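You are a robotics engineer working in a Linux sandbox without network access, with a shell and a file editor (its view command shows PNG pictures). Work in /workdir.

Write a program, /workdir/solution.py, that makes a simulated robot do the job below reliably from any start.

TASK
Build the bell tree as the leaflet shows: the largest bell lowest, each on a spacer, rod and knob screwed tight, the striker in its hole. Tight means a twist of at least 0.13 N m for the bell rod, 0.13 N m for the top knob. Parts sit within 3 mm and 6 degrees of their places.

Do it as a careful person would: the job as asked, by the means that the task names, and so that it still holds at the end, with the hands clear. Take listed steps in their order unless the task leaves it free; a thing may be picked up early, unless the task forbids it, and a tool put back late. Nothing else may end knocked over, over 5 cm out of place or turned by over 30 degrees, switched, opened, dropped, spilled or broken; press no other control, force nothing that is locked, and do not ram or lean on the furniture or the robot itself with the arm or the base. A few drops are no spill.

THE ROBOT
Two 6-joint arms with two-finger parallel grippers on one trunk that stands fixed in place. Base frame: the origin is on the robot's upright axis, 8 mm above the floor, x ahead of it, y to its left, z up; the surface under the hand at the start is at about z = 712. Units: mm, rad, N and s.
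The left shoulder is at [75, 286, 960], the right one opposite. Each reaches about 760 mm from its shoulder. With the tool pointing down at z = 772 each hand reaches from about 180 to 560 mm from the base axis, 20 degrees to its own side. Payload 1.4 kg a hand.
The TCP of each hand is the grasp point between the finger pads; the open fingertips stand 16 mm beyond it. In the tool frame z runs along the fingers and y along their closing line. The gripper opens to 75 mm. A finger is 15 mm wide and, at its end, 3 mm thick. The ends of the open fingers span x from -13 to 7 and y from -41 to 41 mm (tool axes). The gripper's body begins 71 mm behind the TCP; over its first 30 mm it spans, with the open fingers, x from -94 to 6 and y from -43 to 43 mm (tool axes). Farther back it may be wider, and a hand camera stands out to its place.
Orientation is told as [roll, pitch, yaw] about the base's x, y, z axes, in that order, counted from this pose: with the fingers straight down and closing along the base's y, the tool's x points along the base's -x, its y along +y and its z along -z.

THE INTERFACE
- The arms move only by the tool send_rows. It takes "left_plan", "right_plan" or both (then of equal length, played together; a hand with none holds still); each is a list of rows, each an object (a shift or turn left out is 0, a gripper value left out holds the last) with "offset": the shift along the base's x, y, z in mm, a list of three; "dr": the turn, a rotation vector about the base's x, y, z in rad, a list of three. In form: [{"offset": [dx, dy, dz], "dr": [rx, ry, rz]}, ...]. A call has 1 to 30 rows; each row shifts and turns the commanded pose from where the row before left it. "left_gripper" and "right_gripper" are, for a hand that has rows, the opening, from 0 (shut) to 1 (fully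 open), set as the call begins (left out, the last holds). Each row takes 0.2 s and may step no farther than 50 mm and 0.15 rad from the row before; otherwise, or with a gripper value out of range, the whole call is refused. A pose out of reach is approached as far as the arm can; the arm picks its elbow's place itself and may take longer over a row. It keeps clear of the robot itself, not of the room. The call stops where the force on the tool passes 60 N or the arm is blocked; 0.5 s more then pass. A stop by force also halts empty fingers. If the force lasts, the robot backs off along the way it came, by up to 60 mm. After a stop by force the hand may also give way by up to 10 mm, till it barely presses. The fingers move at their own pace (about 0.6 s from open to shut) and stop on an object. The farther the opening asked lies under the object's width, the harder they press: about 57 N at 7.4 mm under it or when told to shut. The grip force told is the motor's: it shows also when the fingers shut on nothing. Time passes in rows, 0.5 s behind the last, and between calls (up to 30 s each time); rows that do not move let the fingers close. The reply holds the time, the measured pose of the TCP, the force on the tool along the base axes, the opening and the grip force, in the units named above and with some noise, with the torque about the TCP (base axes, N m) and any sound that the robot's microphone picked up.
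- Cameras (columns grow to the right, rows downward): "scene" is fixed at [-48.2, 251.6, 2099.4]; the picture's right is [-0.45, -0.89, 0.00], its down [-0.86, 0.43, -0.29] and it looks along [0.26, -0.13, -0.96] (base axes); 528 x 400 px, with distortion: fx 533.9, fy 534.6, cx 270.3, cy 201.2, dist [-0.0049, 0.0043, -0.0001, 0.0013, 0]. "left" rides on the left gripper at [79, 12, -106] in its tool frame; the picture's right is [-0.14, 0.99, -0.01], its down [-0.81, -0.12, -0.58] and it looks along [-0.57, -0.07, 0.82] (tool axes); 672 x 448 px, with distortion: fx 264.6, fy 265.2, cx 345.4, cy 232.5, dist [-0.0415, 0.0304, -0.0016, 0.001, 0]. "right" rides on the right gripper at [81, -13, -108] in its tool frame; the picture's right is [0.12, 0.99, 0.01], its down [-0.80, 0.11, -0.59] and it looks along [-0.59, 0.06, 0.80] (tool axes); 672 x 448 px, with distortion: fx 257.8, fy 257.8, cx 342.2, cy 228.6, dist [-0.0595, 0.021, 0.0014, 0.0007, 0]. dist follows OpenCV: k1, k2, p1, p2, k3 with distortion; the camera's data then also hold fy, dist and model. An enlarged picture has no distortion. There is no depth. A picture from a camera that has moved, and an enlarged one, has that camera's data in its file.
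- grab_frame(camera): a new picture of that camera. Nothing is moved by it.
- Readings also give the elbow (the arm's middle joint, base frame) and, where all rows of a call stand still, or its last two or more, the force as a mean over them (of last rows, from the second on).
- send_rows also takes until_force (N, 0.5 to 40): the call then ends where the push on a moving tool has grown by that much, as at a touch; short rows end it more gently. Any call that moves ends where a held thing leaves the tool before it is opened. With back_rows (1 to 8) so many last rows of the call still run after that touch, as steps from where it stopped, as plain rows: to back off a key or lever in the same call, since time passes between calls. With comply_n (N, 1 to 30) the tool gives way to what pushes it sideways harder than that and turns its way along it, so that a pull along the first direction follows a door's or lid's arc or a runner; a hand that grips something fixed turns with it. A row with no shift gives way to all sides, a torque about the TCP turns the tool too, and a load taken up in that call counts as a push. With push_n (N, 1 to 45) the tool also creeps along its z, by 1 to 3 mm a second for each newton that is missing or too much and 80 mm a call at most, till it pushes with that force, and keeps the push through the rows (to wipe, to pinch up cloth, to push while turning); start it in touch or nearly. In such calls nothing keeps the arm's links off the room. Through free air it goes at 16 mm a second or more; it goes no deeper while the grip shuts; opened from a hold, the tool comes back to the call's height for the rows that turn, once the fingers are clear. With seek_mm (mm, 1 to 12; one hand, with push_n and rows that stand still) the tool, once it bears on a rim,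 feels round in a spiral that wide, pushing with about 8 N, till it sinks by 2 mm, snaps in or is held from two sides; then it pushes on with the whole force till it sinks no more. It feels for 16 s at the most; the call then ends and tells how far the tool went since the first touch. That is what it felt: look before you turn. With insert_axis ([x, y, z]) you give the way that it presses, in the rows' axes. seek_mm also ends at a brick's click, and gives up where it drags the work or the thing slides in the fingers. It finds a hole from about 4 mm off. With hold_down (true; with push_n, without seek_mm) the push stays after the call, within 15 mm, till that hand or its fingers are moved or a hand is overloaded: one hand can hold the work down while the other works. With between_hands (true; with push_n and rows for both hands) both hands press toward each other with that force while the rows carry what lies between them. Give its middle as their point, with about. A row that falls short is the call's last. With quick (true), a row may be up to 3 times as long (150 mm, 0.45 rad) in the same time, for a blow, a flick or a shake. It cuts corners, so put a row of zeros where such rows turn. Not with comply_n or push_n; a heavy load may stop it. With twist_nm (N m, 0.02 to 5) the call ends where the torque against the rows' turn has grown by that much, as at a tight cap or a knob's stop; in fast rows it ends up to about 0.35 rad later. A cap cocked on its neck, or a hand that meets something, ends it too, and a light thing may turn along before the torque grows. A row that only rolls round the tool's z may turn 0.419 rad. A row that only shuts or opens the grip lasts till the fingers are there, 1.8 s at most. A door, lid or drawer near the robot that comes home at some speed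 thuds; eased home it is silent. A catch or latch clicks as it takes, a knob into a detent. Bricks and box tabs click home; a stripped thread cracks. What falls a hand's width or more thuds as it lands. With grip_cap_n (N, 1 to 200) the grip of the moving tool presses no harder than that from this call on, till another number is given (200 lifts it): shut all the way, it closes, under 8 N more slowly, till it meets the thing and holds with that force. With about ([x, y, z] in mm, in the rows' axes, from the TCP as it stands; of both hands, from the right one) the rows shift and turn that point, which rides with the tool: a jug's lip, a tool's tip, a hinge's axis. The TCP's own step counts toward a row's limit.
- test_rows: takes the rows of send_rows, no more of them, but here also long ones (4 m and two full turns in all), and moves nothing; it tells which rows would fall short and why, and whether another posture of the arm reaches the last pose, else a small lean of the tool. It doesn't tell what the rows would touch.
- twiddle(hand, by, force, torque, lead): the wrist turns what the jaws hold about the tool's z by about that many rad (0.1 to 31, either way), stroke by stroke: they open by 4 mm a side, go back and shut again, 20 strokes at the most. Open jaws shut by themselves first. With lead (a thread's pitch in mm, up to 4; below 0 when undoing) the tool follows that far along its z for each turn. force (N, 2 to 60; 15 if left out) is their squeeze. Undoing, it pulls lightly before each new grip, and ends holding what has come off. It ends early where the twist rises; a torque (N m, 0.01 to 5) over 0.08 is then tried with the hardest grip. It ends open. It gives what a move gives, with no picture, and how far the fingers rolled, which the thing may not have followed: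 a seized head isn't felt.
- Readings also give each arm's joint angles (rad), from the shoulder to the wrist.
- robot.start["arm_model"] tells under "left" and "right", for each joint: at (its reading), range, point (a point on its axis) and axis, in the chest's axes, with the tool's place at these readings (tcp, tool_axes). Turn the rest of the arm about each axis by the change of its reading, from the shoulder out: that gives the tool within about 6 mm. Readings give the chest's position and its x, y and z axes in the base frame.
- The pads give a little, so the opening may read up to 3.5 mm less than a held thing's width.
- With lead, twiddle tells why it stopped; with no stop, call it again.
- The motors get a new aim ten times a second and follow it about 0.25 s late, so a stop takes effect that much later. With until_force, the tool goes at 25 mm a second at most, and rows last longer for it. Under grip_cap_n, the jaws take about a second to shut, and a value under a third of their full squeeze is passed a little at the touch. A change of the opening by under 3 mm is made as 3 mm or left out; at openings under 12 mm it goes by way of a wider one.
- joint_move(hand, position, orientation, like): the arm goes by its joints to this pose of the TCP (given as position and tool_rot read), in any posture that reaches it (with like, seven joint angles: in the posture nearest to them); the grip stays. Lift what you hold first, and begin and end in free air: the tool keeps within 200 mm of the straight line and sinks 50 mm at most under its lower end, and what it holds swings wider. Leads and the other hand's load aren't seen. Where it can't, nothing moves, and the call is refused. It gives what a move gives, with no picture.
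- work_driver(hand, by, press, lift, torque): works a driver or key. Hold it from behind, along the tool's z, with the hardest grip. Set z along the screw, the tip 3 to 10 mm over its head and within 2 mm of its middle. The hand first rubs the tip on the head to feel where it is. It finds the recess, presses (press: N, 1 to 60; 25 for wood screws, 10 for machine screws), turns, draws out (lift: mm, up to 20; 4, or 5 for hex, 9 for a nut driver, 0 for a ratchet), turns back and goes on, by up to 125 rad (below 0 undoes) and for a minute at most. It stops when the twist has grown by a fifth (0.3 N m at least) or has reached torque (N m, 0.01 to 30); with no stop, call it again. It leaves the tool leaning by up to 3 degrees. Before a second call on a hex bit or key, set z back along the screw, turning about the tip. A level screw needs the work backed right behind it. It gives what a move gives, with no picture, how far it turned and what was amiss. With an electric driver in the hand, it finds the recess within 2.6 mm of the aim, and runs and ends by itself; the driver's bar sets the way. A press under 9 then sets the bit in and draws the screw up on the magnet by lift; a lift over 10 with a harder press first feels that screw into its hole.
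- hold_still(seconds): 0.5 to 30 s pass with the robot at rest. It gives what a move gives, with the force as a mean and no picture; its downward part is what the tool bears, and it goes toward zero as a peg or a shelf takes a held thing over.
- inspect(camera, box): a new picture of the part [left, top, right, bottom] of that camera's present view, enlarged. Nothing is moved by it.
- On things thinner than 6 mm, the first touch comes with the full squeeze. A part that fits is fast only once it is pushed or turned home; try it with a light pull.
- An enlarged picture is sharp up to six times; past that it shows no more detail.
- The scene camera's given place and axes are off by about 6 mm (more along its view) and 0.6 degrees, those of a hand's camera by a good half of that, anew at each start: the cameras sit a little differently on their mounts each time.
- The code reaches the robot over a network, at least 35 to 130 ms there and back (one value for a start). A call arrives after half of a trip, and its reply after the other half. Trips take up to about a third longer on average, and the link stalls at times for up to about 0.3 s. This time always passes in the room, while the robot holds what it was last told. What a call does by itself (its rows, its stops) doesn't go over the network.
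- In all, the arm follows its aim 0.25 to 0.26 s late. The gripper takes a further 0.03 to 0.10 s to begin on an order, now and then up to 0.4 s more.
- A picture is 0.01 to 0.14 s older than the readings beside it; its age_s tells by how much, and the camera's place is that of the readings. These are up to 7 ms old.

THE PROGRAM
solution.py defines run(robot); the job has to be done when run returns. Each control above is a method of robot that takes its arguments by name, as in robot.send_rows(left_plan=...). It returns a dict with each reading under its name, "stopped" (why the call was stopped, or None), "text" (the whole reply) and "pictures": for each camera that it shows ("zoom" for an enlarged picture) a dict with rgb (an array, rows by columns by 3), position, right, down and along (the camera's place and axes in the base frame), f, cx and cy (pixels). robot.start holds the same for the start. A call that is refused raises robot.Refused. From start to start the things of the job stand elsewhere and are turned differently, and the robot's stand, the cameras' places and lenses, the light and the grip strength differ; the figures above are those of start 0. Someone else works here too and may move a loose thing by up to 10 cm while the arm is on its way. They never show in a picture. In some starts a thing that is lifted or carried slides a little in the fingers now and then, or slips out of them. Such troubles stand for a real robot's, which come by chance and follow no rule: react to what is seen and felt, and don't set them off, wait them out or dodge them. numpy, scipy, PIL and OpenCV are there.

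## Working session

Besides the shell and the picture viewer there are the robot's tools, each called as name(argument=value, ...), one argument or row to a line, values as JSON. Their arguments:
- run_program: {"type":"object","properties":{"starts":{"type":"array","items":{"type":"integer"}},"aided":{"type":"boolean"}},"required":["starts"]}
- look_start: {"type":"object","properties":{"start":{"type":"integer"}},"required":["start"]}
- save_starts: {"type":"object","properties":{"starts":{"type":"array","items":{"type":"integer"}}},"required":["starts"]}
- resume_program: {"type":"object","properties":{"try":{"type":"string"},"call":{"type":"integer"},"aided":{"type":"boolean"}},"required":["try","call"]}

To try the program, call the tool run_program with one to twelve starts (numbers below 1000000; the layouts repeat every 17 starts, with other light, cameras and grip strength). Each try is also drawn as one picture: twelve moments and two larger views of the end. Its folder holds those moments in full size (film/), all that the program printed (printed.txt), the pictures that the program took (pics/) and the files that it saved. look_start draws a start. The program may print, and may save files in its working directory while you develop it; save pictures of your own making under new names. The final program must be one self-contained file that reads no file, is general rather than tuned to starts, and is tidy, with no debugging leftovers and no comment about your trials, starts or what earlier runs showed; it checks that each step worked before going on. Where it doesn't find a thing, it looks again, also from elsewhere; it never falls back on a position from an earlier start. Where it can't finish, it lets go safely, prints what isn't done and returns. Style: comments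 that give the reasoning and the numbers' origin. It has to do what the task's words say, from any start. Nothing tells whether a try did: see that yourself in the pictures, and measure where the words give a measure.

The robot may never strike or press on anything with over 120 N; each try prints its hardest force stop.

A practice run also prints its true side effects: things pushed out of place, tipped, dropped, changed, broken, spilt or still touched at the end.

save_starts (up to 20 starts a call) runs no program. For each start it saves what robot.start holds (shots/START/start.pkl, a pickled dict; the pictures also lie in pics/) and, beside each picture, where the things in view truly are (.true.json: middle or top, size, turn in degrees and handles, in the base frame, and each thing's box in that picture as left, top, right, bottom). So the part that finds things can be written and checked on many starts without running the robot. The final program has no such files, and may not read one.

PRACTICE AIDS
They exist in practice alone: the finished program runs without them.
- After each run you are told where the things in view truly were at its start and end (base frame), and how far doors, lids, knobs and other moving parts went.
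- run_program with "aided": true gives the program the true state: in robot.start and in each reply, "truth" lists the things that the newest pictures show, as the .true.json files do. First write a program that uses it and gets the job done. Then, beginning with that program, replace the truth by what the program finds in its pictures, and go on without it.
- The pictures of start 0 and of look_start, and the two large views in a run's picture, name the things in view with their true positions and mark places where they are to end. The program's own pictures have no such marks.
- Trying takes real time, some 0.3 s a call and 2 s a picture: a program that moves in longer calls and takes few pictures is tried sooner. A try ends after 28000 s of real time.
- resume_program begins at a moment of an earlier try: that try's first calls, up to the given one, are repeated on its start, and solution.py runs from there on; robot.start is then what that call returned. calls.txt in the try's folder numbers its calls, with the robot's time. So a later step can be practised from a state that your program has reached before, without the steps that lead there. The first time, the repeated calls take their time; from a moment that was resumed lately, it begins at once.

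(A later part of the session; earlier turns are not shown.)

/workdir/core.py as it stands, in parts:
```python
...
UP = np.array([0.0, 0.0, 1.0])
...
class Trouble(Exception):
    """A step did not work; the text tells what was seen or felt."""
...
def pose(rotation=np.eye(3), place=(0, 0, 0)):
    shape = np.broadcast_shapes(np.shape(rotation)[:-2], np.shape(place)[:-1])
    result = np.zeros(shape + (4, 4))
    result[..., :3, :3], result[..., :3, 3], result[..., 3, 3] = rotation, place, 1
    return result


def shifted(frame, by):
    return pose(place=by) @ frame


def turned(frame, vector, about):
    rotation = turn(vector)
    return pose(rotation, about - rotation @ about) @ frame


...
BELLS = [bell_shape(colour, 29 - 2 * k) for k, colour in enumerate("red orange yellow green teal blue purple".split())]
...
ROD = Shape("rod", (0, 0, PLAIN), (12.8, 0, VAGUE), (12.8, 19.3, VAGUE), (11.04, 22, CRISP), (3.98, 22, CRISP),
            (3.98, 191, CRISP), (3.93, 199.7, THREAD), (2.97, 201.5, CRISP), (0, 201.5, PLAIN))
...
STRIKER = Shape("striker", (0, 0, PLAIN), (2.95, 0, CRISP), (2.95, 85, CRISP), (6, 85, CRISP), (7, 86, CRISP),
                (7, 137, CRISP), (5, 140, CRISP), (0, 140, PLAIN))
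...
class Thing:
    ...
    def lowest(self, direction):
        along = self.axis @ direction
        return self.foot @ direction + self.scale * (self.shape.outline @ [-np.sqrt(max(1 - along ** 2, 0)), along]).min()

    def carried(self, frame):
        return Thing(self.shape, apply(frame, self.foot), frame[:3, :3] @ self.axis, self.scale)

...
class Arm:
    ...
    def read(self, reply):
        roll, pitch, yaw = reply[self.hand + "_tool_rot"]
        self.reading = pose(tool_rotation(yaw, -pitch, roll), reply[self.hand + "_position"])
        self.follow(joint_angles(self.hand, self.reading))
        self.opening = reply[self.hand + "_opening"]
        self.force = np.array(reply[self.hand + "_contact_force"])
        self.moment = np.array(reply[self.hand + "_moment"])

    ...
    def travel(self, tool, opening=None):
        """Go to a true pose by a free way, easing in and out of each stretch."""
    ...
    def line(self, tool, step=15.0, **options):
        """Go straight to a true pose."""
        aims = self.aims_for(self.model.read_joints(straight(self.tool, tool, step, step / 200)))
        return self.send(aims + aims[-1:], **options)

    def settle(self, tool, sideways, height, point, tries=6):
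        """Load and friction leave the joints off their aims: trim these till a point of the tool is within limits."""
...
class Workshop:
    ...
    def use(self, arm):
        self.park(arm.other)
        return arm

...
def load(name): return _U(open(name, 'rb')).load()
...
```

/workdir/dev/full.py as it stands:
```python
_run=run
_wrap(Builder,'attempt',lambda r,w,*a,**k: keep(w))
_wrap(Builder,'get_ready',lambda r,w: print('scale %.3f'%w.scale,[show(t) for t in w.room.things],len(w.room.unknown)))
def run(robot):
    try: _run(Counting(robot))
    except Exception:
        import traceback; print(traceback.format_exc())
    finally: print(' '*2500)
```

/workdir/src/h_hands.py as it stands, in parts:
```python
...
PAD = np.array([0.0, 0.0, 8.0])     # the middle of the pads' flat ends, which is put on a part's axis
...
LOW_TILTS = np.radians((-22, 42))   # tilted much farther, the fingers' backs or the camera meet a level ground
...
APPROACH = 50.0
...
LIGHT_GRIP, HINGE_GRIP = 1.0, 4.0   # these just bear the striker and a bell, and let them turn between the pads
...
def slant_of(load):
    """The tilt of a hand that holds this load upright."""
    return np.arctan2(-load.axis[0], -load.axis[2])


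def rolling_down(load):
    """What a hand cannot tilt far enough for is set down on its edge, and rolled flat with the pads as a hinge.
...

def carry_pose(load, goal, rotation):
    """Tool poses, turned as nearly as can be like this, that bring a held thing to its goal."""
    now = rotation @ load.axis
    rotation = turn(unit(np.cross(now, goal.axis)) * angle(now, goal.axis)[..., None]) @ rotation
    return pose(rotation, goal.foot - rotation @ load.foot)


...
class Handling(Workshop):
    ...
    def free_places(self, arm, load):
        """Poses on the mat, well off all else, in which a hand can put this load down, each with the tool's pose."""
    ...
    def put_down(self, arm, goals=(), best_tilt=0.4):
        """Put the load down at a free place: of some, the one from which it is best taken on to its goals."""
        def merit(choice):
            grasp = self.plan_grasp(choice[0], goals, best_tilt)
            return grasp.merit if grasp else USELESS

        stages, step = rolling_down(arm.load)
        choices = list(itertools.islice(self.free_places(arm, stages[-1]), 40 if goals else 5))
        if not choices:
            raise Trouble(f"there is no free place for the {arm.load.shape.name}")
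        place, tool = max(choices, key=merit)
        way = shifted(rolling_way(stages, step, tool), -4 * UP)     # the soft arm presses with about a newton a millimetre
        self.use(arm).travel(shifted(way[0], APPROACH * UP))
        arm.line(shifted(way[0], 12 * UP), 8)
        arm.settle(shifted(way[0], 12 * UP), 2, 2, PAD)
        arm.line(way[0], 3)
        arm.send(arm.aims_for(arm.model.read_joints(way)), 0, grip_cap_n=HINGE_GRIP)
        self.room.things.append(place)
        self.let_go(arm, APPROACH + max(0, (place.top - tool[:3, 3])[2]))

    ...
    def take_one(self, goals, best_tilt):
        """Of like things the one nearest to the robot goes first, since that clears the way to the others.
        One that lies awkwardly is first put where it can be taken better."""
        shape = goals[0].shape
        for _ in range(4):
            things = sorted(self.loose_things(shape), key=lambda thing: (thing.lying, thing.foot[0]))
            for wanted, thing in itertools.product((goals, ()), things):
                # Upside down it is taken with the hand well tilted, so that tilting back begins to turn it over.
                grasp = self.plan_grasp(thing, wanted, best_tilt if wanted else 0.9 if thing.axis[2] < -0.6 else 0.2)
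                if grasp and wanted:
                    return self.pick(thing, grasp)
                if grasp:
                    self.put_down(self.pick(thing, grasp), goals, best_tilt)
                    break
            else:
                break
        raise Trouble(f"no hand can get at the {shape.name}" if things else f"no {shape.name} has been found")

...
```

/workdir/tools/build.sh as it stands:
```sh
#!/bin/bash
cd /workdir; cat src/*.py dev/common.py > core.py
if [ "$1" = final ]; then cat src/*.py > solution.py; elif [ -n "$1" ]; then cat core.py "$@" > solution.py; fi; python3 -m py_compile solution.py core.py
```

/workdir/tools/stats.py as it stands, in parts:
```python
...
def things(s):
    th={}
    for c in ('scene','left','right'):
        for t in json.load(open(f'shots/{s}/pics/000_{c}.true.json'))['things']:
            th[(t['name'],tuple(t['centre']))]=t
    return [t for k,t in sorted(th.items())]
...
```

resume_program(
  try="050_start110",
  call=403,
  aided=true,
)

```text
start 110: the program ran to its end; ended at 943 s after 85 calls; force stops 0; side effects: bell red is still touched; picture: runs/052_start110/film.png
truly, at the start (base frame, mm): wooden spacer middle [410.0, -236.0, 738.0], turned 10.0 degrees; red banded bell middle [441.0, 351.0, 737.0], turned -91.0 degrees; wooden spacer middle [561.0, -127.0, 738.0], turned 161.0 degrees; orange banded bell middle [273.0, 175.0, 737.0], turned 12.0 degrees; wooden spacer middle [583.0, -233.0, 724.0], turned 143.0 degrees; yellow banded bell middle [570.0, 504.0, 731.0], turned 94.0 degrees; wooden spacer middle [295.0, -164.0, 738.0], turned 58.0 degrees; green banded bell middle [283.0, 305.0, 737.0], turned 133.0 degrees; wooden spacer middle [398.0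, -193.0, 738.0], turned -82.0 degrees; teal banded bell middle [599.0, 177.0, 723.0], turned 1.0 degrees; wooden spacer middle [317.0, -75.0, 738.0], turned 25.0 degrees; blue banded bell middle [415.0, 484.0, 737.0], turned -44.0 degrees; wooden spacer middle [533.0, -54.0, 738.0], turned -41.0 degrees; purple banded bell middle [622.0, 107.0, 723.0], turned 163.0 degrees; bell striker middle [521.0, -233.0, 797.0], turned -91.0 degrees; bell rod middle [521.0, -103.0, 827.0], turned 120.0 degrees
truly, at the end (base frame, mm): wooden spacer middle [410.0, -236.0, 738.0], turned 10.0 degrees; red banded bell middle [404.0, 253.0, 737.0], turned -169.0 degrees; wooden spacer middle [561.0, -127.0, 738.0], turned 161.0 degrees; orange banded bell middle [273.0, 175.0, 737.0], turned 12.0 degrees; wooden spacer middle [583.0, -233.0, 724.0], turned 143.0 degrees; yellow banded bell middle [557.0, 506.0, 731.0], turned -164.0 degrees; wooden spacer middle [295.0, -164.0, 738.0], turned 58.0 degrees; green banded bell middle [283.0, 305.0, 737.0], turned 133.0 degrees; wooden spacer middle [398.0, -193.0, 738.0], turned -82.0 degrees; teal banded bell middle [599.0, 177.0, 723.0], turned 1.0 degrees; wooden spacer middle [317.0, -75.0, 738.0], turned 25.0 degrees; blue banded bell middle [415.0, 484.0, 737.0], turned -44.0 degrees; wooden spacer middle [533.0, -54.0, 738.0], turned -41.0 degrees; purple banded bell middle [622.0, 107.0, 723.0], turned 163.0 degrees; bell striker middle [521.0, -233.0, 797.0], turned -91.0 degrees; bell rod middle [521.0, -103.0, 827.0], turned 120.0 degrees
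79)] pad miss [-7.24 -1.87  8.98] open 55.2 [-0.7  0.4  1.4]
end [395.0, 223.0, 737.0] 180 [399.13 225.27 740.26]
#432 grip red be 0.00 [395.0, 223.0, 749.6] 180.0 left merit 3.9 tilt 130 open 70
  held -2.3 [-6.09  0.    3.88]
step 0.09969137135999483 20 [[-37.0, -29.0, 19.0], [-30.0, -23.0, 20.0], [-23.0, -18.0, 22.0], [-16.0, -12.0, 21.0], [-9.0, -7.0, 17.0], [-3.0, -3.0, 11.0], [1.0, 0.0, 4.0]]
0 [([405.0, 205.0, 753.0], 113)] pad miss [ 0.3  -1.73  7.61] open 55.2 [0.1 0.7 2.2]
2 [([409.0, 208.0, 753.0], 112)] pad miss [-3.89 -4.12  7.75] open 55.2 [-1.7 -1.2  2.2]
3 [([415.0, 215.0, 753.0], 112)] pad miss [-5.4  -2.95  6.39] open 55.2 [-1.3  0.2  1. ]
7 [([425.0, 222.0, 753.0], 112)] pad miss [-4.77 -3.24  5.12] open 55.2 [-1.6 -0.2  0.5]
11 [([434.0, 229.0, 753.0], 112)] pad miss [-5.28 -3.9   8.  ] open 55.2 [-2.  -0.4  2.1]
15 [([437.0, 231.0, 754.0], 110)] pad miss [-10.13  -6.73  15.09] open 55.2 [-4.7  0.7  3.3]
19 [([438.0, 232.0, 753.0], 113)] pad miss [-11.18  -7.7   17.89] open 55.2 [-6.  -0.5  3.7]
end [426.0, 215.0, 737.0] 180 [444.82 242.45 740.26]
#462 grip red be 0.00 [426.0, 215.0, 749.6] 180.0 left merit 3.9 tilt 130 open 70
  held -0.7 [-5.8   0.    2.91]
step 0.09923371150684474 20 [[-45.0, 6.0, 17.0], [-36.0, 5.0, 18.0], [-27.0, 4.0, 19.0], [-18.0, 2.0, 18.0], [-10.0, 1.0, 15.0], [-4.0, 1.0, 9.0], [1.0, -0.0, 2.0]]
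0 [([351.0, 260.0, 753.0], 120)] pad miss [-5.05  1.63  8.66] open 56.8 [-0.3  0.9  0.9]
2 [([358.0, 259.0, 753.0], 120)] pad miss [-7.44  2.35  8.66] open 56.8 [-1.7  0.5  1.7]
3 [([369.0, 257.0, 752.0], 121)] pad miss [-4.84  1.78  6.72] open 56.8 [-3.4  0.   0.4]
7 [([384.0, 255.0, 752.0], 123)] pad miss [-2.08  1.29  5.1 ] open 56.8 [-3.3  0.3  1.4]
11 [([399.0, 253.0, 744.0], 152)] pad miss [-0.11  0.86  2.36] open 56.8 [-2.3  0.9  0.6]
   #488 stopped in row 4 (left hand): the held thing left the tool; the commanded pose is now the measured one
FAILED Traceback (most recent call last):
  File "solution.py", line 2268, in run
    arm.send(arm.aims_for(arm.model.read_joints(way[k:k+4])), 0, grip_cap_n=force); rep(k+3,way[k:k+4][-1])
    ~~~~~~~~^^^^^^^^^^^^^^^^^^^^^^^^^^^^^^^^^^^^^^^^^^^^^^^^^^^^^^^^^^^^^^^^^^^^^^
  File "solution.py", line 1062, in send
    raise (Trouble if reply["stopped"] else OutOfReach)(f"the {self.hand} arm stopped: {reply['stopped'] or short[0]}")
<run_path>.Trouble: the left arm stopped: stopped in row 4 (left hand): the held thing left the tool; the commanded pose is now the measured one
```

```bash
cd /workdir && diff my/src_048/h_hands.py src/h_hands.py; for f in a_geom b_view c_calib d_shape e_survey f_arm g_find i_build; do diff my/src_048/$f.py src/$f.py; done; cat src/g_find.py
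```

```text
9c9
< BACK_TILT = np.radians(-22)         # tilted back much farther, the fingers' backs meet a level ground
---
> LOW_TILTS = np.radians((-22, 42))   # tilted much farther, the fingers' backs or the camera meet a level ground
14c14,15
< LIGHT_GRIP, HARDEST_GRIP = 1.0, 100.0
---
> LIGHT_GRIP, HINGE_GRIP = 1.0, 4.0   # these just bear the striker and a bell, and let them turn between the pads
> HARDEST_GRIP = 100.0
49a51,68
> def rolling_down(load):
>     """What a hand cannot tilt far enough for is set down on its edge, and rolled flat with the pads as a hinge.
>     Gives its poses in the fingers stage by stage, and the turn from one to the next."""
>     tilt = slant_of(load) % np.pi - np.pi / 2 if load.shape is STRIKER else slant_of(load)
>     may_lie = load.shape is ROD or (load.lying and load.shape in (SPACER, KNOB))
>     whole = 0 if may_lie else np.clip(tilt, *LOW_TILTS) - tilt
>     turns, step = np.linspace(0, whole, int(abs(whole) / 0.1) + 2, retstep=True)
>     return [load.carried(turned(pose(), [0, by, 0], PAD if load.slender else load.middle)) for by in turns], step
> 
> 
> def rolling_way(stages, step, tool):
>     """Tool poses that roll a load through these stages and end in this one: like a wheel's hub, the hinge
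>     advances by its height times the turn."""
>     heights = np.array([apply(tool, PAD)[2] - stage.carried(tool).lowest(UP) for stage in stages])
>     to_go = step * (heights.sum() - heights.cumsum())
>     return shifted(tool, np.outer(heights - heights[-1], UP) - np.outer(to_go, np.cross(tool[:3, 1], UP)))
> 
> 
192,197c211,212
<         load = arm.load
<         # What the hand cannot tilt back far enough for is set down leaning, and turns flat between the pads.
<         if load.shape in (*BELLS, STRIKER):
<             short = BACK_TILT + np.pi / 2 * (load.shape is STRIKER) - slant_of(load)
<             load = load.carried(turned(pose(), [0, max(short, 0), 0], PAD if load.slender else load.middle))
<         choices = list(itertools.islice(self.free_places(arm, load), 40 if goals else 5))
---
>         stages, step = rolling_down(arm.load)
>         choices = list(itertools.islice(self.free_places(arm, stages[-1]), 40 if goals else 5))
199c214
<             raise Trouble(f"there is no free place for the {load.shape.name}")
---
>             raise Trouble(f"there is no free place for the {arm.load.shape.name}")
201,204c216,221
<         self.use(arm).travel(shifted(tool, (APPROACH + place.lowest(UP) - arm.load.carried(tool).lowest(UP)) * UP))
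<         arm.line(shifted(tool, 8 * UP), 8)
<         arm.settle(shifted(tool, 8 * UP), 2, 2.5, PAD)
<         arm.line(shifted(tool, -3 * UP), 3)
---
>         way = shifted(rolling_way(stages, step, tool), -4 * UP)     # the soft arm presses with about a newton a millimetre
>         self.use(arm).travel(shifted(way[0], APPROACH * UP))
>         arm.line(shifted(way[0], 12 * UP), 8)
>         arm.settle(shifted(way[0], 12 * UP), 2, 2, PAD)
>         arm.line(way[0], 3)
>         arm.send(arm.aims_for(arm.model.read_joints(way)), 0, grip_cap_n=HINGE_GRIP)
308c325,326
<                 grasp = self.plan_grasp(thing, wanted, best_tilt if wanted else 0.2)
---
>                 # Upside down it is taken with the hand well tilted, so that tilting back begins to turn it over.
>                 grasp = self.plan_grasp(thing, wanted, best_tilt if wanted else 0.9 if thing.axis[2] < -0.6 else 0.2)


# ---------------------------------------------------------- finding the parts

# Poses of the left hand (x, y, z, then yaw, tilt and roll in degrees; mirrored for the right one) from which the
# whole table is seen, and in which every joint takes angles far enough apart to tell its error from the others'.
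SURVEY_POSES = [(290, 480, 1010, -60, -10, 5), (300, 400, 1010, -40, -10, 20), (340, 330, 1010, -50, -5, 5),
                (240, 220, 1060, -70, 25, 10), (250, 160, 1010, -70, -5, 20), (450, -20, 1010, -20, 35, 20),
                (300, -50, 1010, -10, 35, -25), (400, -80, 1060, 40, -10, -25), (240, 20, 1010, 60, -10, -20),
                (350, 190, 1010, 60, -10, -15), (320, 210, 1060, 80, 0, -15), (450, 210, 1010, 10, 40, -20),
                (290, 270, 1010, 40, -5, -10), (280, 330, 1060, 40, 10, -10), (300, 360, 1010, 80, 0, -10),
                (290, 450, 1010, 10, 15, -15), (400, 380, 1010, -15, 5, -5)]
BASE_HALF, BASE_HEIGHT = np.array([50.0, 85.0]), 24.0
BATTENS = BASE_HALF + 11        # the base is wedged between four low battens


def calibrate_on_parts(models, leeway, things, close_ups, on_mat):
    """Second stage, from the close-ups: each part is at one place, and those that stand on the mat are upright
    and on one level. This levels the whole picture of the table. Gives the parts' scale and the mat's height."""
    scale = np.median([thing.scale for thing in things if thing.shape in BELLS])
    rows = []
    for k, (thing, views) in enumerate(zip(things, close_ups)):
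        sized = Thing(thing.shape, thing.foot, thing.axis, scale)
        for view in views:
            seen = refine(search([sized], [view], sized.foot, 5, 0)[0], [view], sized, (20, 20, 0.2, 1e-4), pivot=10)
            if seen.match > GOOD_MATCH and thing.shape in (SPACER, *BELLS):
                seen = seen.carried(inverse(view.frame))
                rows.append((k, HANDS.index(view.hand), view.joints, view.play, seen.middle, seen.axis, seen.height))
    index, side, joints, play, middles, axes, heights = map(np.array, zip(*rows))
    before, level = np.r_[models["left"].errors, models["right"].errors], np.array(on_mat)[index]

    def errors(state):
        return (before + leeway @ state[:len(before)]).reshape(2, -1)

    def misses(state):
        frames = np.zeros((len(index), 4, 4))
        for k, (hand, own) in enumerate(zip(HANDS, errors(state))):
            frames[side == k] = models[hand].true_pose(joints[side == k], play[side == k], own) @ models[hand].mount(own)
        reach = (frames[:, :3, :3] @ middles[..., None])[..., 0] * (1 + state[-2] / 100)
        off = frames[:, :3, 3] + reach - state[len(before):-2].reshape(-1, 3)[index]
        off -= 0.6 * unit(reach) * np.sum(off * unit(reach), 1, keepdims=True)      # the depth is known less well
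        lean = (frames[:, :3, :3] @ axes[..., None])[level, :2, 0]
        feet = state[len(before) + 2:-2:3][index] - heights / 2
        return np.r_[state[:len(before)] / 4, off.ravel() / 0.5, lean.ravel() / 0.01, (feet[level] - state[-1]) / 0.5]

    first = np.r_[0 * before, np.ravel([thing.middle for thing in things]), 0, TABLE_HEIGHT + MAT_THICKNESS]
    state = least_squares(misses, least_squares(misses, first, max_nfev=4).x, loss="cauchy", f_scale=2, max_nfev=12).x
    for hand, own in zip(HANDS, errors(state)):
        models[hand].errors = own
    return scale * (1 + state[-2] / 100), state[-1]


def explains(thing, spot):
    """Whether a lump lies on a thing's axis, seen from above."""
    return norm((np.linspace(thing.at(10), thing.at(thing.height - 10), 20) - spot[0])[:, :2]).min() < 9


class Workshop:
    """Both arms, and what they know of the table."""

    def __init__(self, robot):
        self.room = Room()
        self.arms = [Arm(robot, hand, self.room) for hand in HANDS]
        self.arms[0].other, self.arms[1].other = self.arms[::-1]
        self.models = {arm.hand: arm.model for arm in self.arms}
        self.scale, self.overviews = 0.96, 0
        self.stud = self.hole = None
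        self.tree = []      # the parts mounted so far, the rod first

    def park(self, arm):
        if norm((arm.joints - arm.model.read_joints(arm.rest)) * JOINT_LEVER) > 25:
            arm.travel(arm.rest)

    def use(self, arm):
        self.park(arm.other)
        return arm

    def arms_by_nearness(self, point):
        return sorted(self.arms, key=lambda arm: norm(point - ARM_FOOT[arm.hand]))

    def find_fingertips(self, arm):
        """Measure where the camera sits against the fingertips; a wide and a narrow opening give the depth."""
        for yaw, tilt in ((0.6, 0.4), (0.9, 0.6), (0.2, 0.7), (0.4, 0.2)):
            arm.travel(pose(tool_rotation(yaw * arm.side, tilt), (310, 360 * arm.side, 1040)))
            sightings = []
            for opening in (FULL_OPENING, 19):
                arm.set_opening(opening)
                for side in (-1, 1):
                    tip = finger_end(side, arm.opening)
                    sightings.append((tip, find_finger_end(arm.zoom(apply(arm.tool, tip), 5), side)))
            if all(sight is not None for _, sight in sightings) and arm.model.fit_mount(sightings) < 0.6:
                return
            arm.model.mount_shift = np.zeros(3)
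        raise Trouble(f"the {arm.hand} camera does not show its fingertips clearly")

    def overview(self):
        """Pictures of the whole table from both hands, with their masks of mat and things. Each later overview
        is taken from somewhat other places."""
        views, masks, stray = [], [], 20 * (self.overviews > 0)
        self.overviews += 1
        for arm in self.arms:
            self.use(arm).set_opening(2)       # shut fingers hide the least
            own = []
            for x, y, z, yaw, tilt, roll in SURVEY_POSES:
                tool = pose(tool_rotation(*np.radians([arm.side * yaw, tilt, arm.side * roll])), (x, arm.side * y, z))
                tool = shifted(tool, stray * arm.random.uniform([-1, -1, 0], 1))
                joints, room = arm.reachable(tool)
                if room > 0 and arm.clearance(joints)[0] > FREE_WAY:
                    arm.travel(tool)
                    own.append(arm.picture())
            views += own
            masks += colour_masks(own)
        return views, *zip(*masks)

    def place_furniture(self, views, mat_masks, thing_masks, points, heights):
        room = self.room
        room.mat = mat_slab(views, mat_masks, heights)
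        room.beam, room.leaflet = beam_slab(views), leaflet_slab(points, room.mat)
        # The table begins some 60 mm before the mat; walls stand 220 mm or more beyond its ends.
        room.table = Slab(room.mat.frame @ pose(place=(150, 0, -MAT_THICKNESS)), room.mat.half + [205, 200])
        room.walls = [Slab(room.mat.frame @ pose(place=(0, side * (room.mat.half[1] + 390), 1000)), (900, 200), 1500)
                      for side in (-1, 1)]
        room.battens = Slab(pose(room.mat.frame[:3, :3], base_middle(views, thing_masks, room.mat)), self.scale * BATTENS)

    def raise_hands(self):
        for arm in self.arms:
            x, y, z = arm.tool[:3, 3]
            arm.line(pose(tool_rotation(0, 0.3), (min(x, 350), y, max(z, 1010))), step=30)

    def first_survey(self):
        """Calibrate the arms, and find the furniture and the parts."""
        room = self.room
        room.know_nothing()
        for arm in sorted(self.arms, key=lambda arm: -arm.side * arm.tool[1, 3]):
            self.find_fingertips(arm)
        views, *masks = self.overview()
        points, leeway = calibrate(self.models, views)
        self.place_furniture(views, *masks, points, TABLE_HEIGHT + np.arange(-15, 50, 5))
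        spots = lumps(views, masks[1], room)
        self.mark_unknown(spots)
        close_ups = self.close_ups(spots)
        things = [identify(*spot, seen, PARTS, self.scale, 0.03) for spot, seen in zip(spots, close_ups)]
        sure = [k for k, thing in enumerate(things) if thing is not None]
        on_mat = [things[k].axis[2] > 0.996 and room.mat.beyond(things[k].foot) < -5 for k in sure]
        if sum(on_mat) < 4 or not any(things[k].shape in BELLS for k in sure):
            raise Trouble("too few parts are recognised on the mat")
        before = np.array([view.frame for view in views])
        self.scale, height = calibrate_on_parts(self.models, leeway, [things[k] for k in sure],
                                                [close_ups[k] for k in sure], on_mat)
        for view in itertools.chain(views, *close_ups):
            self.models[view.hand].correct(view)
        change = np.mean([view.frame for view in views] @ inverse(before), axis=0)
        self.place_furniture(views, *masks, apply(change, points), [height])
        self.take_stock([(apply(change, middle), radius) for middle, radius in spots], close_ups)
        spots = lumps(views, masks[1], room)
        self.mark_unknown(spots)
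        self.find_base()
        self.look_again(spots)
        for _ in range(2):
            if self.missing():
                self.survey_again()

    def survey_again(self):
        """Look the table over for things that have moved."""
        views, _, masks = self.overview()
        self.look_again(lumps(views, masks, self.room))

    def look_again(self, spots):
        """Take new close-ups of the lumps that no known thing explains, and of the loose things that are in doubt.
        These stay obstacles till the close-ups have shown that they are gone."""
        room = self.room
        doubtful = [thing for thing in self.loose_things() if thing.shape is not HOLDER and (
            thing.match < (GOOD_MATCH if thing.slender else SURE_MATCH) or not any(explains(thing, spot) for spot in spots))]
        doubtful = [thing for thing in doubtful if not (thing.slender and self.find_slender(thing))]
        sure = [thing for thing in room.things if thing not in doubtful]
        spots = [spot for spot in spots if not any(explains(thing, spot) for thing in sure)]
        places = spots + [(thing.at(10), thing.radius) for thing in doubtful if not any(explains(thing, spot) for spot in spots)]
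        self.mark_unknown(spots)
        close_ups = self.close_ups(places)
        room.things = sure
        self.take_stock(places, close_ups)
        self.mark_unknown(spots)

    def loose_things(self, shape=None):
        return [thing for thing in self.room.things if thing not in self.tree + [self.stud] and shape in (None, thing.shape)]

    def find_slender(self, thing):
        return self.locate(thing, self.close_ups([(thing.at(70), 55)], slopes=(0.7, 1.2))[0], 10, 0.08, 70)

    def missing(self):
        return PARTS - collections.Counter(thing.shape for thing in self.room.things)

    def mark_unknown(self, spots):
        """A lump that is no known thing is an obstacle. While the rod or the striker is missing, any small one may
        be its foot, and so be 200 mm tall."""
        tall = any(shape in self.missing() for shape in (ROD, STRIKER))
        self.room.unknown = [Slab(pose(place=middle + 205 * UP), (20, 20), 300) if tall and radius < 19
                             else Slab(pose(place=middle + 10 * UP), (radius, radius)) for middle, radius in spots
                             if all(thing.distance(middle) > radius for thing in self.room.things)]

    def take_stock(self, spots, close_ups):
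        """Name the lumps. Where more of them look like a part than the set has, the best ones count."""
        room = self.room
        found = [identify(*spot, views, self.missing(), self.scale, 1e-4, self.hiders(spot[0])) for spot, views in zip(spots, close_ups)]
        for thing in sorted(filter(None, found), key=lambda thing: -thing.match):
            if thing.shape in self.missing() and all(norm(thing.middle - other.middle) > 10 for other in room.things):
                room.things.append(thing)
                if thing.shape is HOLDER and STRIKER in self.missing():
                    room.things.append(Thing(STRIKER, [*thing.foot[:2], room.mat.top], UP, self.scale))
                    room.things[-1].match = thing.match

    def find_base(self):
        """The stud sits 10 mm left of the base's middle, the striker's hole 65 mm right of it."""
        room = self.room
        top = np.r_[room.battens.frame[:2, 3], room.mat.top + self.scale * BASE_HEIGHT]
        room.base = Slab(pose(room.mat.frame[:3, :3], top), self.scale * BASE_HALF + 2)
        self.stud, self.hole = (Thing(shape, apply(room.base.frame, self.scale * np.array(place)), UP, self.scale)
                                for shape, place in ((STUD, (0, 10, 0)), (HOLE, (0, -65, -1))))
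        for thing in (self.stud, self.hole):
            if not any(self.locate(thing, self.close_ups([(thing.middle, 10)])[0], 14, 0.002, 0) for _ in range(3)):
                raise Trouble(f"the {thing.shape.name} is not to be seen on the base")
        room.things.append(self.stud)

    def hiders(self, middle, thing=None):
        """What may hide the edges of a thing at this spot. The mat and the base are taken a little low."""
        found = [Slab(shifted(slab.frame, -3 * UP), slab.half) for slab in (self.room.mat, self.room.base)
                 if slab and (slab.beyond(middle) > 0 or middle[2] > slab.top + 25)]
        if thing is not None:
            found += [other for other in self.room.things if not other.same_as(thing) and other.distance(middle) < 120]
            found += [arm for arm in self.arms if norm(middle - arm.tool[:3, 3]) < 120]
        return found

    def fit(self, thing, views, reach, lean, pivot=10, more=()):
        return best_fit(thing, views, reach, lean, pivot, self.hiders(thing.at(pivot), thing) + list(more))

    def locate(self, thing, views, reach, lean, pivot=10):
        """Correct a known thing's pose from pictures; tells whether it is there."""
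        found = self.fit(thing, views, reach, lean, pivot) if views else None
        if found is None or found.match < GOOD_MATCH:
            return False
        thing.foot, thing.axis, thing.match = found.foot, found.axis, found.match
        return True

    def close_ups(self, spots, count=2, slopes=(0.1, 0.7), arm=None):
        """For each spot (middle and radius), enlarged pictures from different sides."""
        views = [[] for _ in spots]
        nearest = [arm or self.arms_by_nearness(middle)[0] for middle, _ in spots]

        def new_side(k, toward):
            return np.all([angle(toward, view.place - spots[k][0]) > 0.5 for view in views[k]], axis=0)

        for k in sorted(range(len(spots)), key=lambda k: spots[k][0][1]):
            arm = self.use(nearest[k])
            for _ in range(count - len(views[k])):
                tool = arm.viewpoint(spots[k][0], slopes, (200, 340), functools.partial(new_side, k))
                if tool is None:
                    tool = arm.viewpoint(spots[k][0], (0, 1.2), (160, 450), functools.partial(new_side, k))
                if tool is None:
                    break
                try:
                    arm.travel(tool)
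                except OutOfReach:
                    continue
                for j, (middle, radius) in enumerate(spots):
                    toward = arm.outlook().place - middle
                    if j == k or (nearest[j] is arm and len(views[j]) < count and norm(toward) < 380 and new_side(j, toward)
                                  and slopes[0] < angle(toward, UP) < slopes[1] and arm.sees(middle, radius + 8)):
                        views[j].append(arm.zoom(middle, radius + 15))
        return views
```

```bash
cd /workdir && cp -r src my/src_050 && python3 - <<'E'
import re
s=open('src/h_hands.py').read()
s=s.replace('''LIGHT_GRIP, HINGE_GRIP = 1.0, 4.0   # these just bear the striker and a bell, and let them turn between the pads
''','''LIGHT_GRIP = 1.0                    # just bears the striker, and lets it turn between the pads
''')
a=s.index('def rolling_down'); b=s.index('def carry_pose')
s=s[:a]+'''def as_set_down(load):
    """A load's pose in the fingers once it rests on the mat. What the hand cannot tilt far enough for is set down
    on its edge, and tips flat from there."""
    quarter_turns = [0] if load.shape in BELLS else [-1, 1] if load.shape is STRIKER else [-1, 0, 1]
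    tilts = slant_of(load) + np.pi / 2 * np.array(quarter_turns)
    short = 0 if load.shape is ROD else min(np.clip(tilts, *LOW_TILTS) - tilts, key=abs)
    return load.carried(turned(pose(), [0, short, 0], PAD if load.slender else load.middle))


'''+s[b:]
a=s.index('        stages, step = rolling_down(arm.load)'); b=s.index('        self.room.things.append(place)')
s=s[:a]+'''        choices = list(itertools.islice(self.free_places(arm, as_set_down(arm.load)), 40 if goals else 5))
        if not choices:
            raise Trouble(f"there is no free place for the {arm.load.shape.name}")
        place, flat = max(choices, key=merit)
        touching = shifted(flat, (place.lowest(UP) - arm.load.carried(flat).lowest(UP)) * UP)
        tool = flat if place.slender else touching      # only a long lever turns a thing between the pads
        self.use(arm).travel(shifted(touching, APPROACH * UP))
        arm.line(shifted(tool, 8 * UP), 8)
        arm.settle(shifted(tool, 8 * UP), 2, 2.5, PAD)
        arm.line(shifted(tool, -3 * UP), 3)
'''+s[b:]
s=s.replace('''            for wanted, thing in itertools.product((goals, ()), things):
                # Upside down it is taken with the hand well tilted, so that tilting back begins to turn it over.
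''','''            if shape in BELLS and things and things[0].axis[2] < -0.6:
                raise Trouble(f"the {shape.name} lies on its back, and a hand cannot tilt far enough to turn it over")
            for wanted, thing in itertools.product((goals, ()), things):
                # A knob on its head is taken with the hand well tilted, so that tilting back lays it on its side.
''')
open('src/h_hands.py','w').write(s)
E
diff my/src_048/h_hands.py src/h_hands.py; tools/build.sh dev/full.py
```

```text
9c9
< BACK_TILT = np.radians(-22)         # tilted back much farther, the fingers' backs meet a level ground
---
> LOW_TILTS = np.radians((-22, 42))   # tilted much farther, the fingers' backs or the camera meet a level ground
14c14,15
< LIGHT_GRIP, HARDEST_GRIP = 1.0, 100.0
---
> LIGHT_GRIP = 1.0                    # just bears the striker, and lets it turn between the pads
> HARDEST_GRIP = 100.0
49a51,59
> def as_set_down(load):
>     """A load's pose in the fingers once it rests on the mat. What the hand cannot tilt far enough for is set down
>     on its edge, and tips flat from there."""
>     quarter_turns = [0] if load.shape in BELLS else [-1, 1] if load.shape is STRIKER else [-1, 0, 1]
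>     tilts = slant_of(load) + np.pi / 2 * np.array(quarter_turns)
>     short = 0 if load.shape is ROD else min(np.clip(tilts, *LOW_TILTS) - tilts, key=abs)
>     return load.carried(turned(pose(), [0, short, 0], PAD if load.slender else load.middle))
> 
> 
192,197c202
<         load = arm.load
<         # What the hand cannot tilt back far enough for is set down leaning, and turns flat between the pads.
<         if load.shape in (*BELLS, STRIKER):
<             short = BACK_TILT + np.pi / 2 * (load.shape is STRIKER) - slant_of(load)
<             load = load.carried(turned(pose(), [0, max(short, 0), 0], PAD if load.slender else load.middle))
<         choices = list(itertools.islice(self.free_places(arm, load), 40 if goals else 5))
---
>         choices = list(itertools.islice(self.free_places(arm, as_set_down(arm.load)), 40 if goals else 5))
199,201c204,208
<             raise Trouble(f"there is no free place for the {load.shape.name}")
<         place, tool = max(choices, key=merit)
<         self.use(arm).travel(shifted(tool, (APPROACH + place.lowest(UP) - arm.load.carried(tool).lowest(UP)) * UP))
---
>             raise Trouble(f"there is no free place for the {arm.load.shape.name}")
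>         place, flat = max(choices, key=merit)
>         touching = shifted(flat, (place.lowest(UP) - arm.load.carried(flat).lowest(UP)) * UP)
>         tool = flat if place.slender else touching      # only a long lever turns a thing between the pads
>         self.use(arm).travel(shifted(touching, APPROACH * UP))
306a314,315
>             if shape in BELLS and things and things[0].axis[2] < -0.6:
>                 raise Trouble(f"the {shape.name} lies on its back, and a hand cannot tilt far enough to turn it over")
308c317,318
<                 grasp = self.plan_grasp(thing, wanted, best_tilt if wanted else 0.2)
---
>                 # A knob on its head is taken with the hand well tilted, so that tilting back lays it on its side.
>                 grasp = self.plan_grasp(thing, wanted, best_tilt if wanted else 0.9 if thing.axis[2] < -0.6 else 0.2)
```

run_program(
  starts=[119,121,122,123,124,129],
)

```text
start 119: the program ran to its end; ended at 1764 s after 891 calls; force stops 0; side effects: none; picture: runs/053_start119/film.png
truly, at the start (base frame, mm): wooden spacer middle [400.0, -337.0, 735.0], turned 26.0 degrees; red banded bell middle [398.0, 272.0, 735.0], turned -94.0 degrees; wooden spacer middle [464.0, -205.0, 735.0], turned 94.0 degrees; orange banded bell middle [227.0, 220.0, 735.0], turned 5.0 degrees; wooden spacer middle [271.0, -290.0, 735.0], turned 55.0 degrees; yellow banded bell middle [501.0, 424.0, 721.0], turned 139.0 degrees; wooden spacer middle [219.0, -346.0, 735.0], turned -160.0 degrees; green banded bell middle [240.0, 70.0, 735.0], turned 165.0 degrees; wooden spacer middle [490.0, -86.0, 735.0], turned 108.0 degrees; teal banded bell middle [560.0, 137.0, 721.0], turned -21.0 degrees; wooden spacer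 middle [302.0, -205.0, 735.0], turned -177.0 degrees; blue banded bell middle [385.0, 422.0, 728.0], turned -179.0 degrees; wooden spacer middle [294.0, -90.0, 735.0], turned -145.0 degrees; purple banded bell middle [571.0, 371.0, 721.0], turned 101.0 degrees; bell striker middle [445.0, -297.0, 792.0], turned -94.0 degrees; bell rod middle [447.0, -147.0, 822.0], turned -145.0 degrees
truly, at the end (base frame, mm): wooden spacer middle [407.0, -5.0, 870.0], turned 33.0 degrees; red banded bell middle [407.0, -5.0, 783.0], turned -131.0 degrees; wooden spacer middle [407.0, -5.0, 893.0], turned 129.0 degrees; orange banded bell middle [408.0, -5.0, 806.0], turned -91.0 degrees; wooden spacer middle [407.0, -5.0, 779.0], turned 33.0 degrees; yellow banded bell middle [407.0, -6.0, 829.0], turned 35.0 degrees; green banded bell middle [407.0, -5.0, 852.0], turned -104.0 degrees; wooden spacer middle [407.0, -5.0, 916.0], turned 124.0 degrees; teal banded bell middle [407.0, -5.0, 874.0], turned -43.0 degrees; wooden spacer middle [407.0, -6.0, 825.0], turned 159.0 degrees; blue banded bell middle [407.0, -5.0, 897.0], turned 108.0 degrees; wooden spacer middle [407.0, -6.0, 802.0], turned -152.0 degrees; purple banded bell middle [407.0, -5.0, 920.0], turned 52.0 degrees; bell striker middle [402.0, -77.0, 796.0], turned -16.0 degrees; bell rod middle [407.0, -5.0, 845.0], turned -53.0 degrees; top knob middle [407.0, -5.0, 941.0], turned 33.0 degrees

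start 121: the program ran to its end; ended at 1660 s after 812 calls; force stops 0; side effects: none; picture: runs/053_start121/film.png
truly, at the start (base frame, mm): wooden spacer middle [411.0, -276.0, 745.0], turned -86.0 degrees; red banded bell middle [424.0, 285.0, 745.0], turned -95.0 degrees; wooden spacer middle [473.0, -310.0, 745.0], turned 131.0 degrees; orange banded bell middle [232.0, 127.0, 742.0], turned -162.0 degrees; wooden spacer middle [278.0, -343.0, 745.0], turned 32.0 degrees; yellow banded bell middle [605.0, 309.0, 732.0], turned 117.0 degrees; wooden spacer middle [307.0, -98.0, 745.0], turned 62.0 degrees; green banded bell middle [236.0, -15.0, 745.0], turned -65.0 degrees; wooden spacer middle [450.0, -384.0, 745.0], turned -140.0 degrees; teal banded bell middle [566.0, 98.0, 732.0], turned 49.0 degrees; wooden spacer middle [306.0, -245.0, 745.0], turned -68.0 degrees; blue banded bell middle [394.0, 373.0, 745.0], turned -95.0 degrees; wooden spacer middle [240.0, -188.0, 745.0], turned 41.0 degrees; purple banded bell middle [524.0, 39.0, 745.0], turned 72.0 degrees; bell striker middle [464.0, -274.0, 802.0], turned -95.0 degrees; bell rod middle [449.0, -152.0, 831.0], turned 16.0 degrees
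truly, at the end (base frame, mm): wooden spacer middle [429.0, 12.0, 878.0], turned -56.0 degrees; red banded bell middle [430.0, 12.0, 793.0], turned -132.0 degrees; wooden spacer middle [429.0, 12.0, 923.0], turned 102.0 degrees; orange banded bell middle [430.0, 12.0, 815.0], turned 76.0 degrees; yellow banded bell middle [429.0, 12.0, 838.0], turned 80.0 degrees; wooden spacer middle [429.0, 12.0, 833.0], turned 56.0 degrees; green banded bell middle [429.0, 12.0, 860.0], turned -103.0 degrees; wooden spacer middle [429.0, 12.0, 901.0], turned -94.0 degrees; teal banded bell middle [429.0, 12.0, 883.0], turned 34.0 degrees; wooden spacer middle [429.0, 12.0, 856.0], turned -69.0 degrees; blue banded bell middle [429.0, 13.0, 905.0], turned -146.0 degrees; purple banded bell middle [429.0, 12.0, 928.0], turned 72.0 degrees; bell striker middle [424.0, -59.0, 805.0], turned -34.0 degrees; bell rod middle [430.0, 12.0, 853.0], turned -68.0 degrees; top knob middle [430.0, 12.0, 949.0], turned 2.0 degrees

start 122: the program ran to its end; ended at 1646 s after 809 calls; force stops 0; side effects: none; picture: runs/053_start122/film.png
truly, at the start (base frame, mm): wooden spacer middle [235.0, -64.0, 751.0], turned 19.0 degrees; red banded bell middle [389.0, 445.0, 747.0], turned -129.0 degrees; wooden spacer middle [441.0, -358.0, 751.0], turned -137.0 degrees; orange banded bell middle [248.0, 138.0, 750.0], turned -137.0 degrees; wooden spacer middle [509.0, -231.0, 751.0], turned -162.0 degrees; yellow banded bell middle [573.0, 430.0, 744.0], turned 83.0 degrees; wooden spacer middle [567.0, -170.0, 734.0], turned -84.0 degrees; green banded bell middle [344.0, -35.0, 750.0], turned -90.0 degrees; wooden spacer middle [454.0, -133.0, 751.0], turned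 66.0 degrees; teal banded bell middle [416.0, 122.0, 750.0], turned 122.0 degrees; wooden spacer middle [295.0, -124.0, 751.0], turned 77.0 degrees; blue banded bell middle [394.0, 387.0, 750.0], turned -93.0 degrees; wooden spacer middle [235.0, -137.0, 751.0], turned 61.0 degrees; purple banded bell middle [578.0, 160.0, 743.0], turned -168.0 degrees; bell striker middle [486.0, -298.0, 810.0], turned -93.0 degrees; bell rod middle [493.0, -185.0, 841.0], turned -12.0 degrees
truly, at the end (base frame, mm): wooden spacer middle [442.0, 5.0, 796.0], turned -30.0 degrees; red banded bell middle [442.0, 5.0, 801.0], turned 152.0 degrees; wooden spacer middle [443.0, 5.0, 868.0], turned -78.0 degrees; orange banded bell middle [443.0, 5.0, 825.0], turned -84.0 degrees; wooden spacer middle [443.0, 5.0, 916.0], turned -118.0 degrees; yellow banded bell middle [443.0, 5.0, 848.0], turned 23.0 degrees; wooden spacer middle [443.0, 5.0, 939.0], turned 13.0 degrees; green banded bell middle [443.0, 5.0, 872.0], turned -95.0 degrees; wooden spacer middle [443.0, 5.0, 892.0], turned 81.0 degrees; teal banded bell middle [443.0, 4.0, 896.0], turned 146.0 degrees; wooden spacer middle [443.0, 6.0, 844.0], turned 62.0 degrees; blue banded bell middle [443.0, 5.0, 920.0], turned -144.0 degrees; wooden spacer middle [443.0, 6.0, 820.0], turned 15.0 degrees; purple banded bell middle [443.0, 4.0, 944.0], turned 160.0 degrees; bell striker middle [438.0, -69.0, 814.0], turned -24.0 degrees; bell rod middle [443.0, 5.0, 865.0], turned -14.0 degrees

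start 123: the program ran to its end; ended at 2166 s after 1088 calls; force stops 0; side effects: none; picture: runs/053_start123/film.png
truly, at the start (base frame, mm): wooden spacer middle [419.0, -241.0, 734.0], turned -180.0 degrees; red banded bell middle [385.0, 282.0, 734.0], turned -89.0 degrees; wooden spacer middle [555.0, -137.0, 718.0], turned -91.0 degrees; orange banded bell middle [311.0, 155.0, 734.0], turned -89.0 degrees; wooden spacer middle [234.0, -324.0, 734.0], turned -140.0 degrees; yellow banded bell middle [460.0, 365.0, 734.0], turned -89.0 degrees; wooden spacer middle [239.0, -103.0, 734.0], turned 49.0 degrees; green banded bell middle [243.0, 30.0, 734.0], turned 51.0 degrees; wooden spacer middle [272.0, -198.0, 734.0], turned -41.0 degrees; teal banded bell middle [558.0, 222.0, 720.0], turned -119.0 degrees; wooden spacer middle [371.0, -362.0, 734.0], turned -157.0 degrees; blue banded bell middle [236.0, 189.0, 734.0], turned 18.0 degrees; wooden spacer middle [410.0, -369.0, 734.0], turned -161.0 degrees; purple banded bell middle [499.0, 97.0, 734.0], turned -18.0 degrees; bell striker middle [488.0, -283.0, 792.0], turned -89.0 degrees; bell rod middle [469.0, -132.0, 821.0], turned -94.0 degrees
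truly, at the end (base frame, mm): wooden spacer middle [421.0, 7.0, 893.0], turned -160.0 degrees; red banded bell middle [421.0, 6.0, 783.0], turned -121.0 degrees; wooden spacer middle [421.0, 7.0, 916.0], turned 21.0 degrees; orange banded bell middle [421.0, 7.0, 806.0], turned -65.0 degrees; yellow banded bell middle [421.0, 6.0, 829.0], turned -141.0 degrees; green banded bell middle [421.0, 7.0, 851.0], turned 96.0 degrees; teal banded bell middle [421.0, 6.0, 874.0], turned -157.0 degrees; blue banded bell middle [421.0, 7.0, 897.0], turned -34.0 degrees; purple banded bell middle [421.0, 7.0, 920.0], turned -97.0 degrees; bell striker middle [421.0, -65.0, 796.0], turned 12.0 degrees; bell rod middle [421.0, 6.0, 845.0], turned 138.0 degrees; top knob middle [421.0, 6.0, 942.0], turned 8.0 degrees

start 124: the program ran to its end; ended at 1843 s after 901 calls; force stops 0; side effects: none; picture: runs/053_start124/film.png
truly, at the start (base frame, mm): wooden spacer middle [605.0, -12.0, 731.0], turned -102.0 degrees; red banded bell middle [288.0, 100.0, 744.0], turned -121.0 degrees; wooden spacer middle [514.0, -13.0, 745.0], turned -156.0 degrees; orange banded bell middle [230.0, 325.0, 741.0], turned -6.0 degrees; wooden spacer middle [363.0, 58.0, 745.0], turned -91.0 degrees; yellow banded bell middle [592.0, 387.0, 730.0], turned -58.0 degrees; wooden spacer middle [440.0, -253.0, 745.0], turned 168.0 degrees; green banded bell middle [365.0, 207.0, 744.0], turned -108.0 degrees; wooden spacer middle [591.0, -127.0, 745.0], turned -76.0 degrees; teal banded bell middle [539.0, 238.0, 744.0], turned -46.0 degrees; wooden spacer middle [501.0, -220.0, 745.0], turned 137.0 degrees; blue banded bell middle [362.0, 488.0, 744.0], turned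 -84.0 degrees; wooden spacer middle [281.0, 11.0, 745.0], turned 124.0 degrees; purple banded bell middle [500.0, 403.0, 744.0], turned -84.0 degrees; bell striker middle [560.0, -166.0, 804.0], turned -84.0 degrees; bell rod middle [553.0, -64.0, 834.0], turned -9.0 degrees
truly, at the end (base frame, mm): red banded bell middle [469.0, 122.0, 795.0], turned -90.0 degrees; orange banded bell middle [470.0, 123.0, 818.0], turned 56.0 degrees; yellow banded bell middle [470.0, 122.0, 842.0], turned -87.0 degrees; green banded bell middle [470.0, 122.0, 865.0], turned -119.0 degrees; wooden spacer middle [470.0, 122.0, 908.0], turned 21.0 degrees; teal banded bell middle [470.0, 122.0, 889.0], turned -62.0 degrees; blue banded bell middle [470.0, 122.0, 912.0], turned -144.0 degrees; purple banded bell middle [470.0, 122.0, 936.0], turned -121.0 degrees; bell striker middle [476.0, 48.0, 808.0], turned -9.0 degrees; bell rod middle [469.0, 122.0, 858.0], turned 99.0 degrees; top knob middle [469.0, 122.0, 958.0], turned 177.0 degrees

start 129: the program ran to its end; ended at 1753 s after 839 calls; force stops 0; side effects: none; picture: runs/053_start129/film.png
truly, at the start (base frame, mm): wooden spacer middle [222.0, -92.0, 745.0], turned -146.0 degrees; red banded bell middle [356.0, 527.0, 731.0], turned 179.0 degrees; wooden spacer middle [345.0, -221.0, 745.0], turned -72.0 degrees; orange banded bell middle [230.0, 126.0, 744.0], turned 5.0 degrees; wooden spacer middle [516.0, -18.0, 745.0], turned 49.0 degrees; yellow banded bell middle [544.0, 425.0, 731.0], turned 167.0 degrees; wooden spacer middle [432.0, -219.0, 745.0], turned -40.0 degrees; green banded bell middle [187.0, 331.0, 740.0], turned 82.0 degrees; wooden spacer middle [504.0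, 22.0, 745.0], turned -125.0 degrees; teal banded bell middle [543.0, 133.0, 731.0], turned -4.0 degrees; wooden spacer middle [456.0, -149.0, 745.0], turned -79.0 degrees; blue banded bell middle [327.0, 206.0, 744.0], turned 84.0 degrees; wooden spacer middle [276.0, -310.0, 745.0], turned -52.0 degrees; purple banded bell middle [537.0, 335.0, 731.0], turned 60.0 degrees; bell striker middle [486.0, -195.0, 802.0], turned -87.0 degrees; bell rod middle [477.0, -43.0, 832.0], turned -150.0 degrees
truly, at the end (base frame, mm): red banded bell middle [412.0, 90.0, 793.0], turned 74.0 degrees; wooden spacer middle [413.0, 90.0, 835.0], turned -43.0 degrees; orange banded bell middle [413.0, 90.0, 816.0], turned -69.0 degrees; wooden spacer middle [412.0, 90.0, 926.0], turned 73.0 degrees; yellow banded bell middle [412.0, 90.0, 839.0], turned 122.0 degrees; wooden spacer middle [413.0, 90.0, 857.0], turned -13.0 degrees; green banded bell middle [412.0, 89.0, 862.0], turned 76.0 degrees; wooden spacer middle [412.0, 90.0, 903.0], turned -147.0 degrees; teal banded bell middle [412.0, 89.0, 884.0], turned -12.0 degrees; wooden spacer middle [412.0, 90.0, 880.0], turned 26.0 degrees; blue banded bell middle [412.0, 90.0, 907.0], turned 84.0 degrees; purple banded bell middle [412.0, 90.0, 930.0], turned 30.0 degrees; bell striker middle [415.0, 17.0, 806.0], turned -15.0 degrees; bell rod middle [412.0, 90.0, 855.0], turned 141.0 degrees; top knob middle [412.0, 90.0, 951.0], turned -72.0 degrees; bell tree work board middle [365.0, 87.0, 739.0], turned -87.0 degrees
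```

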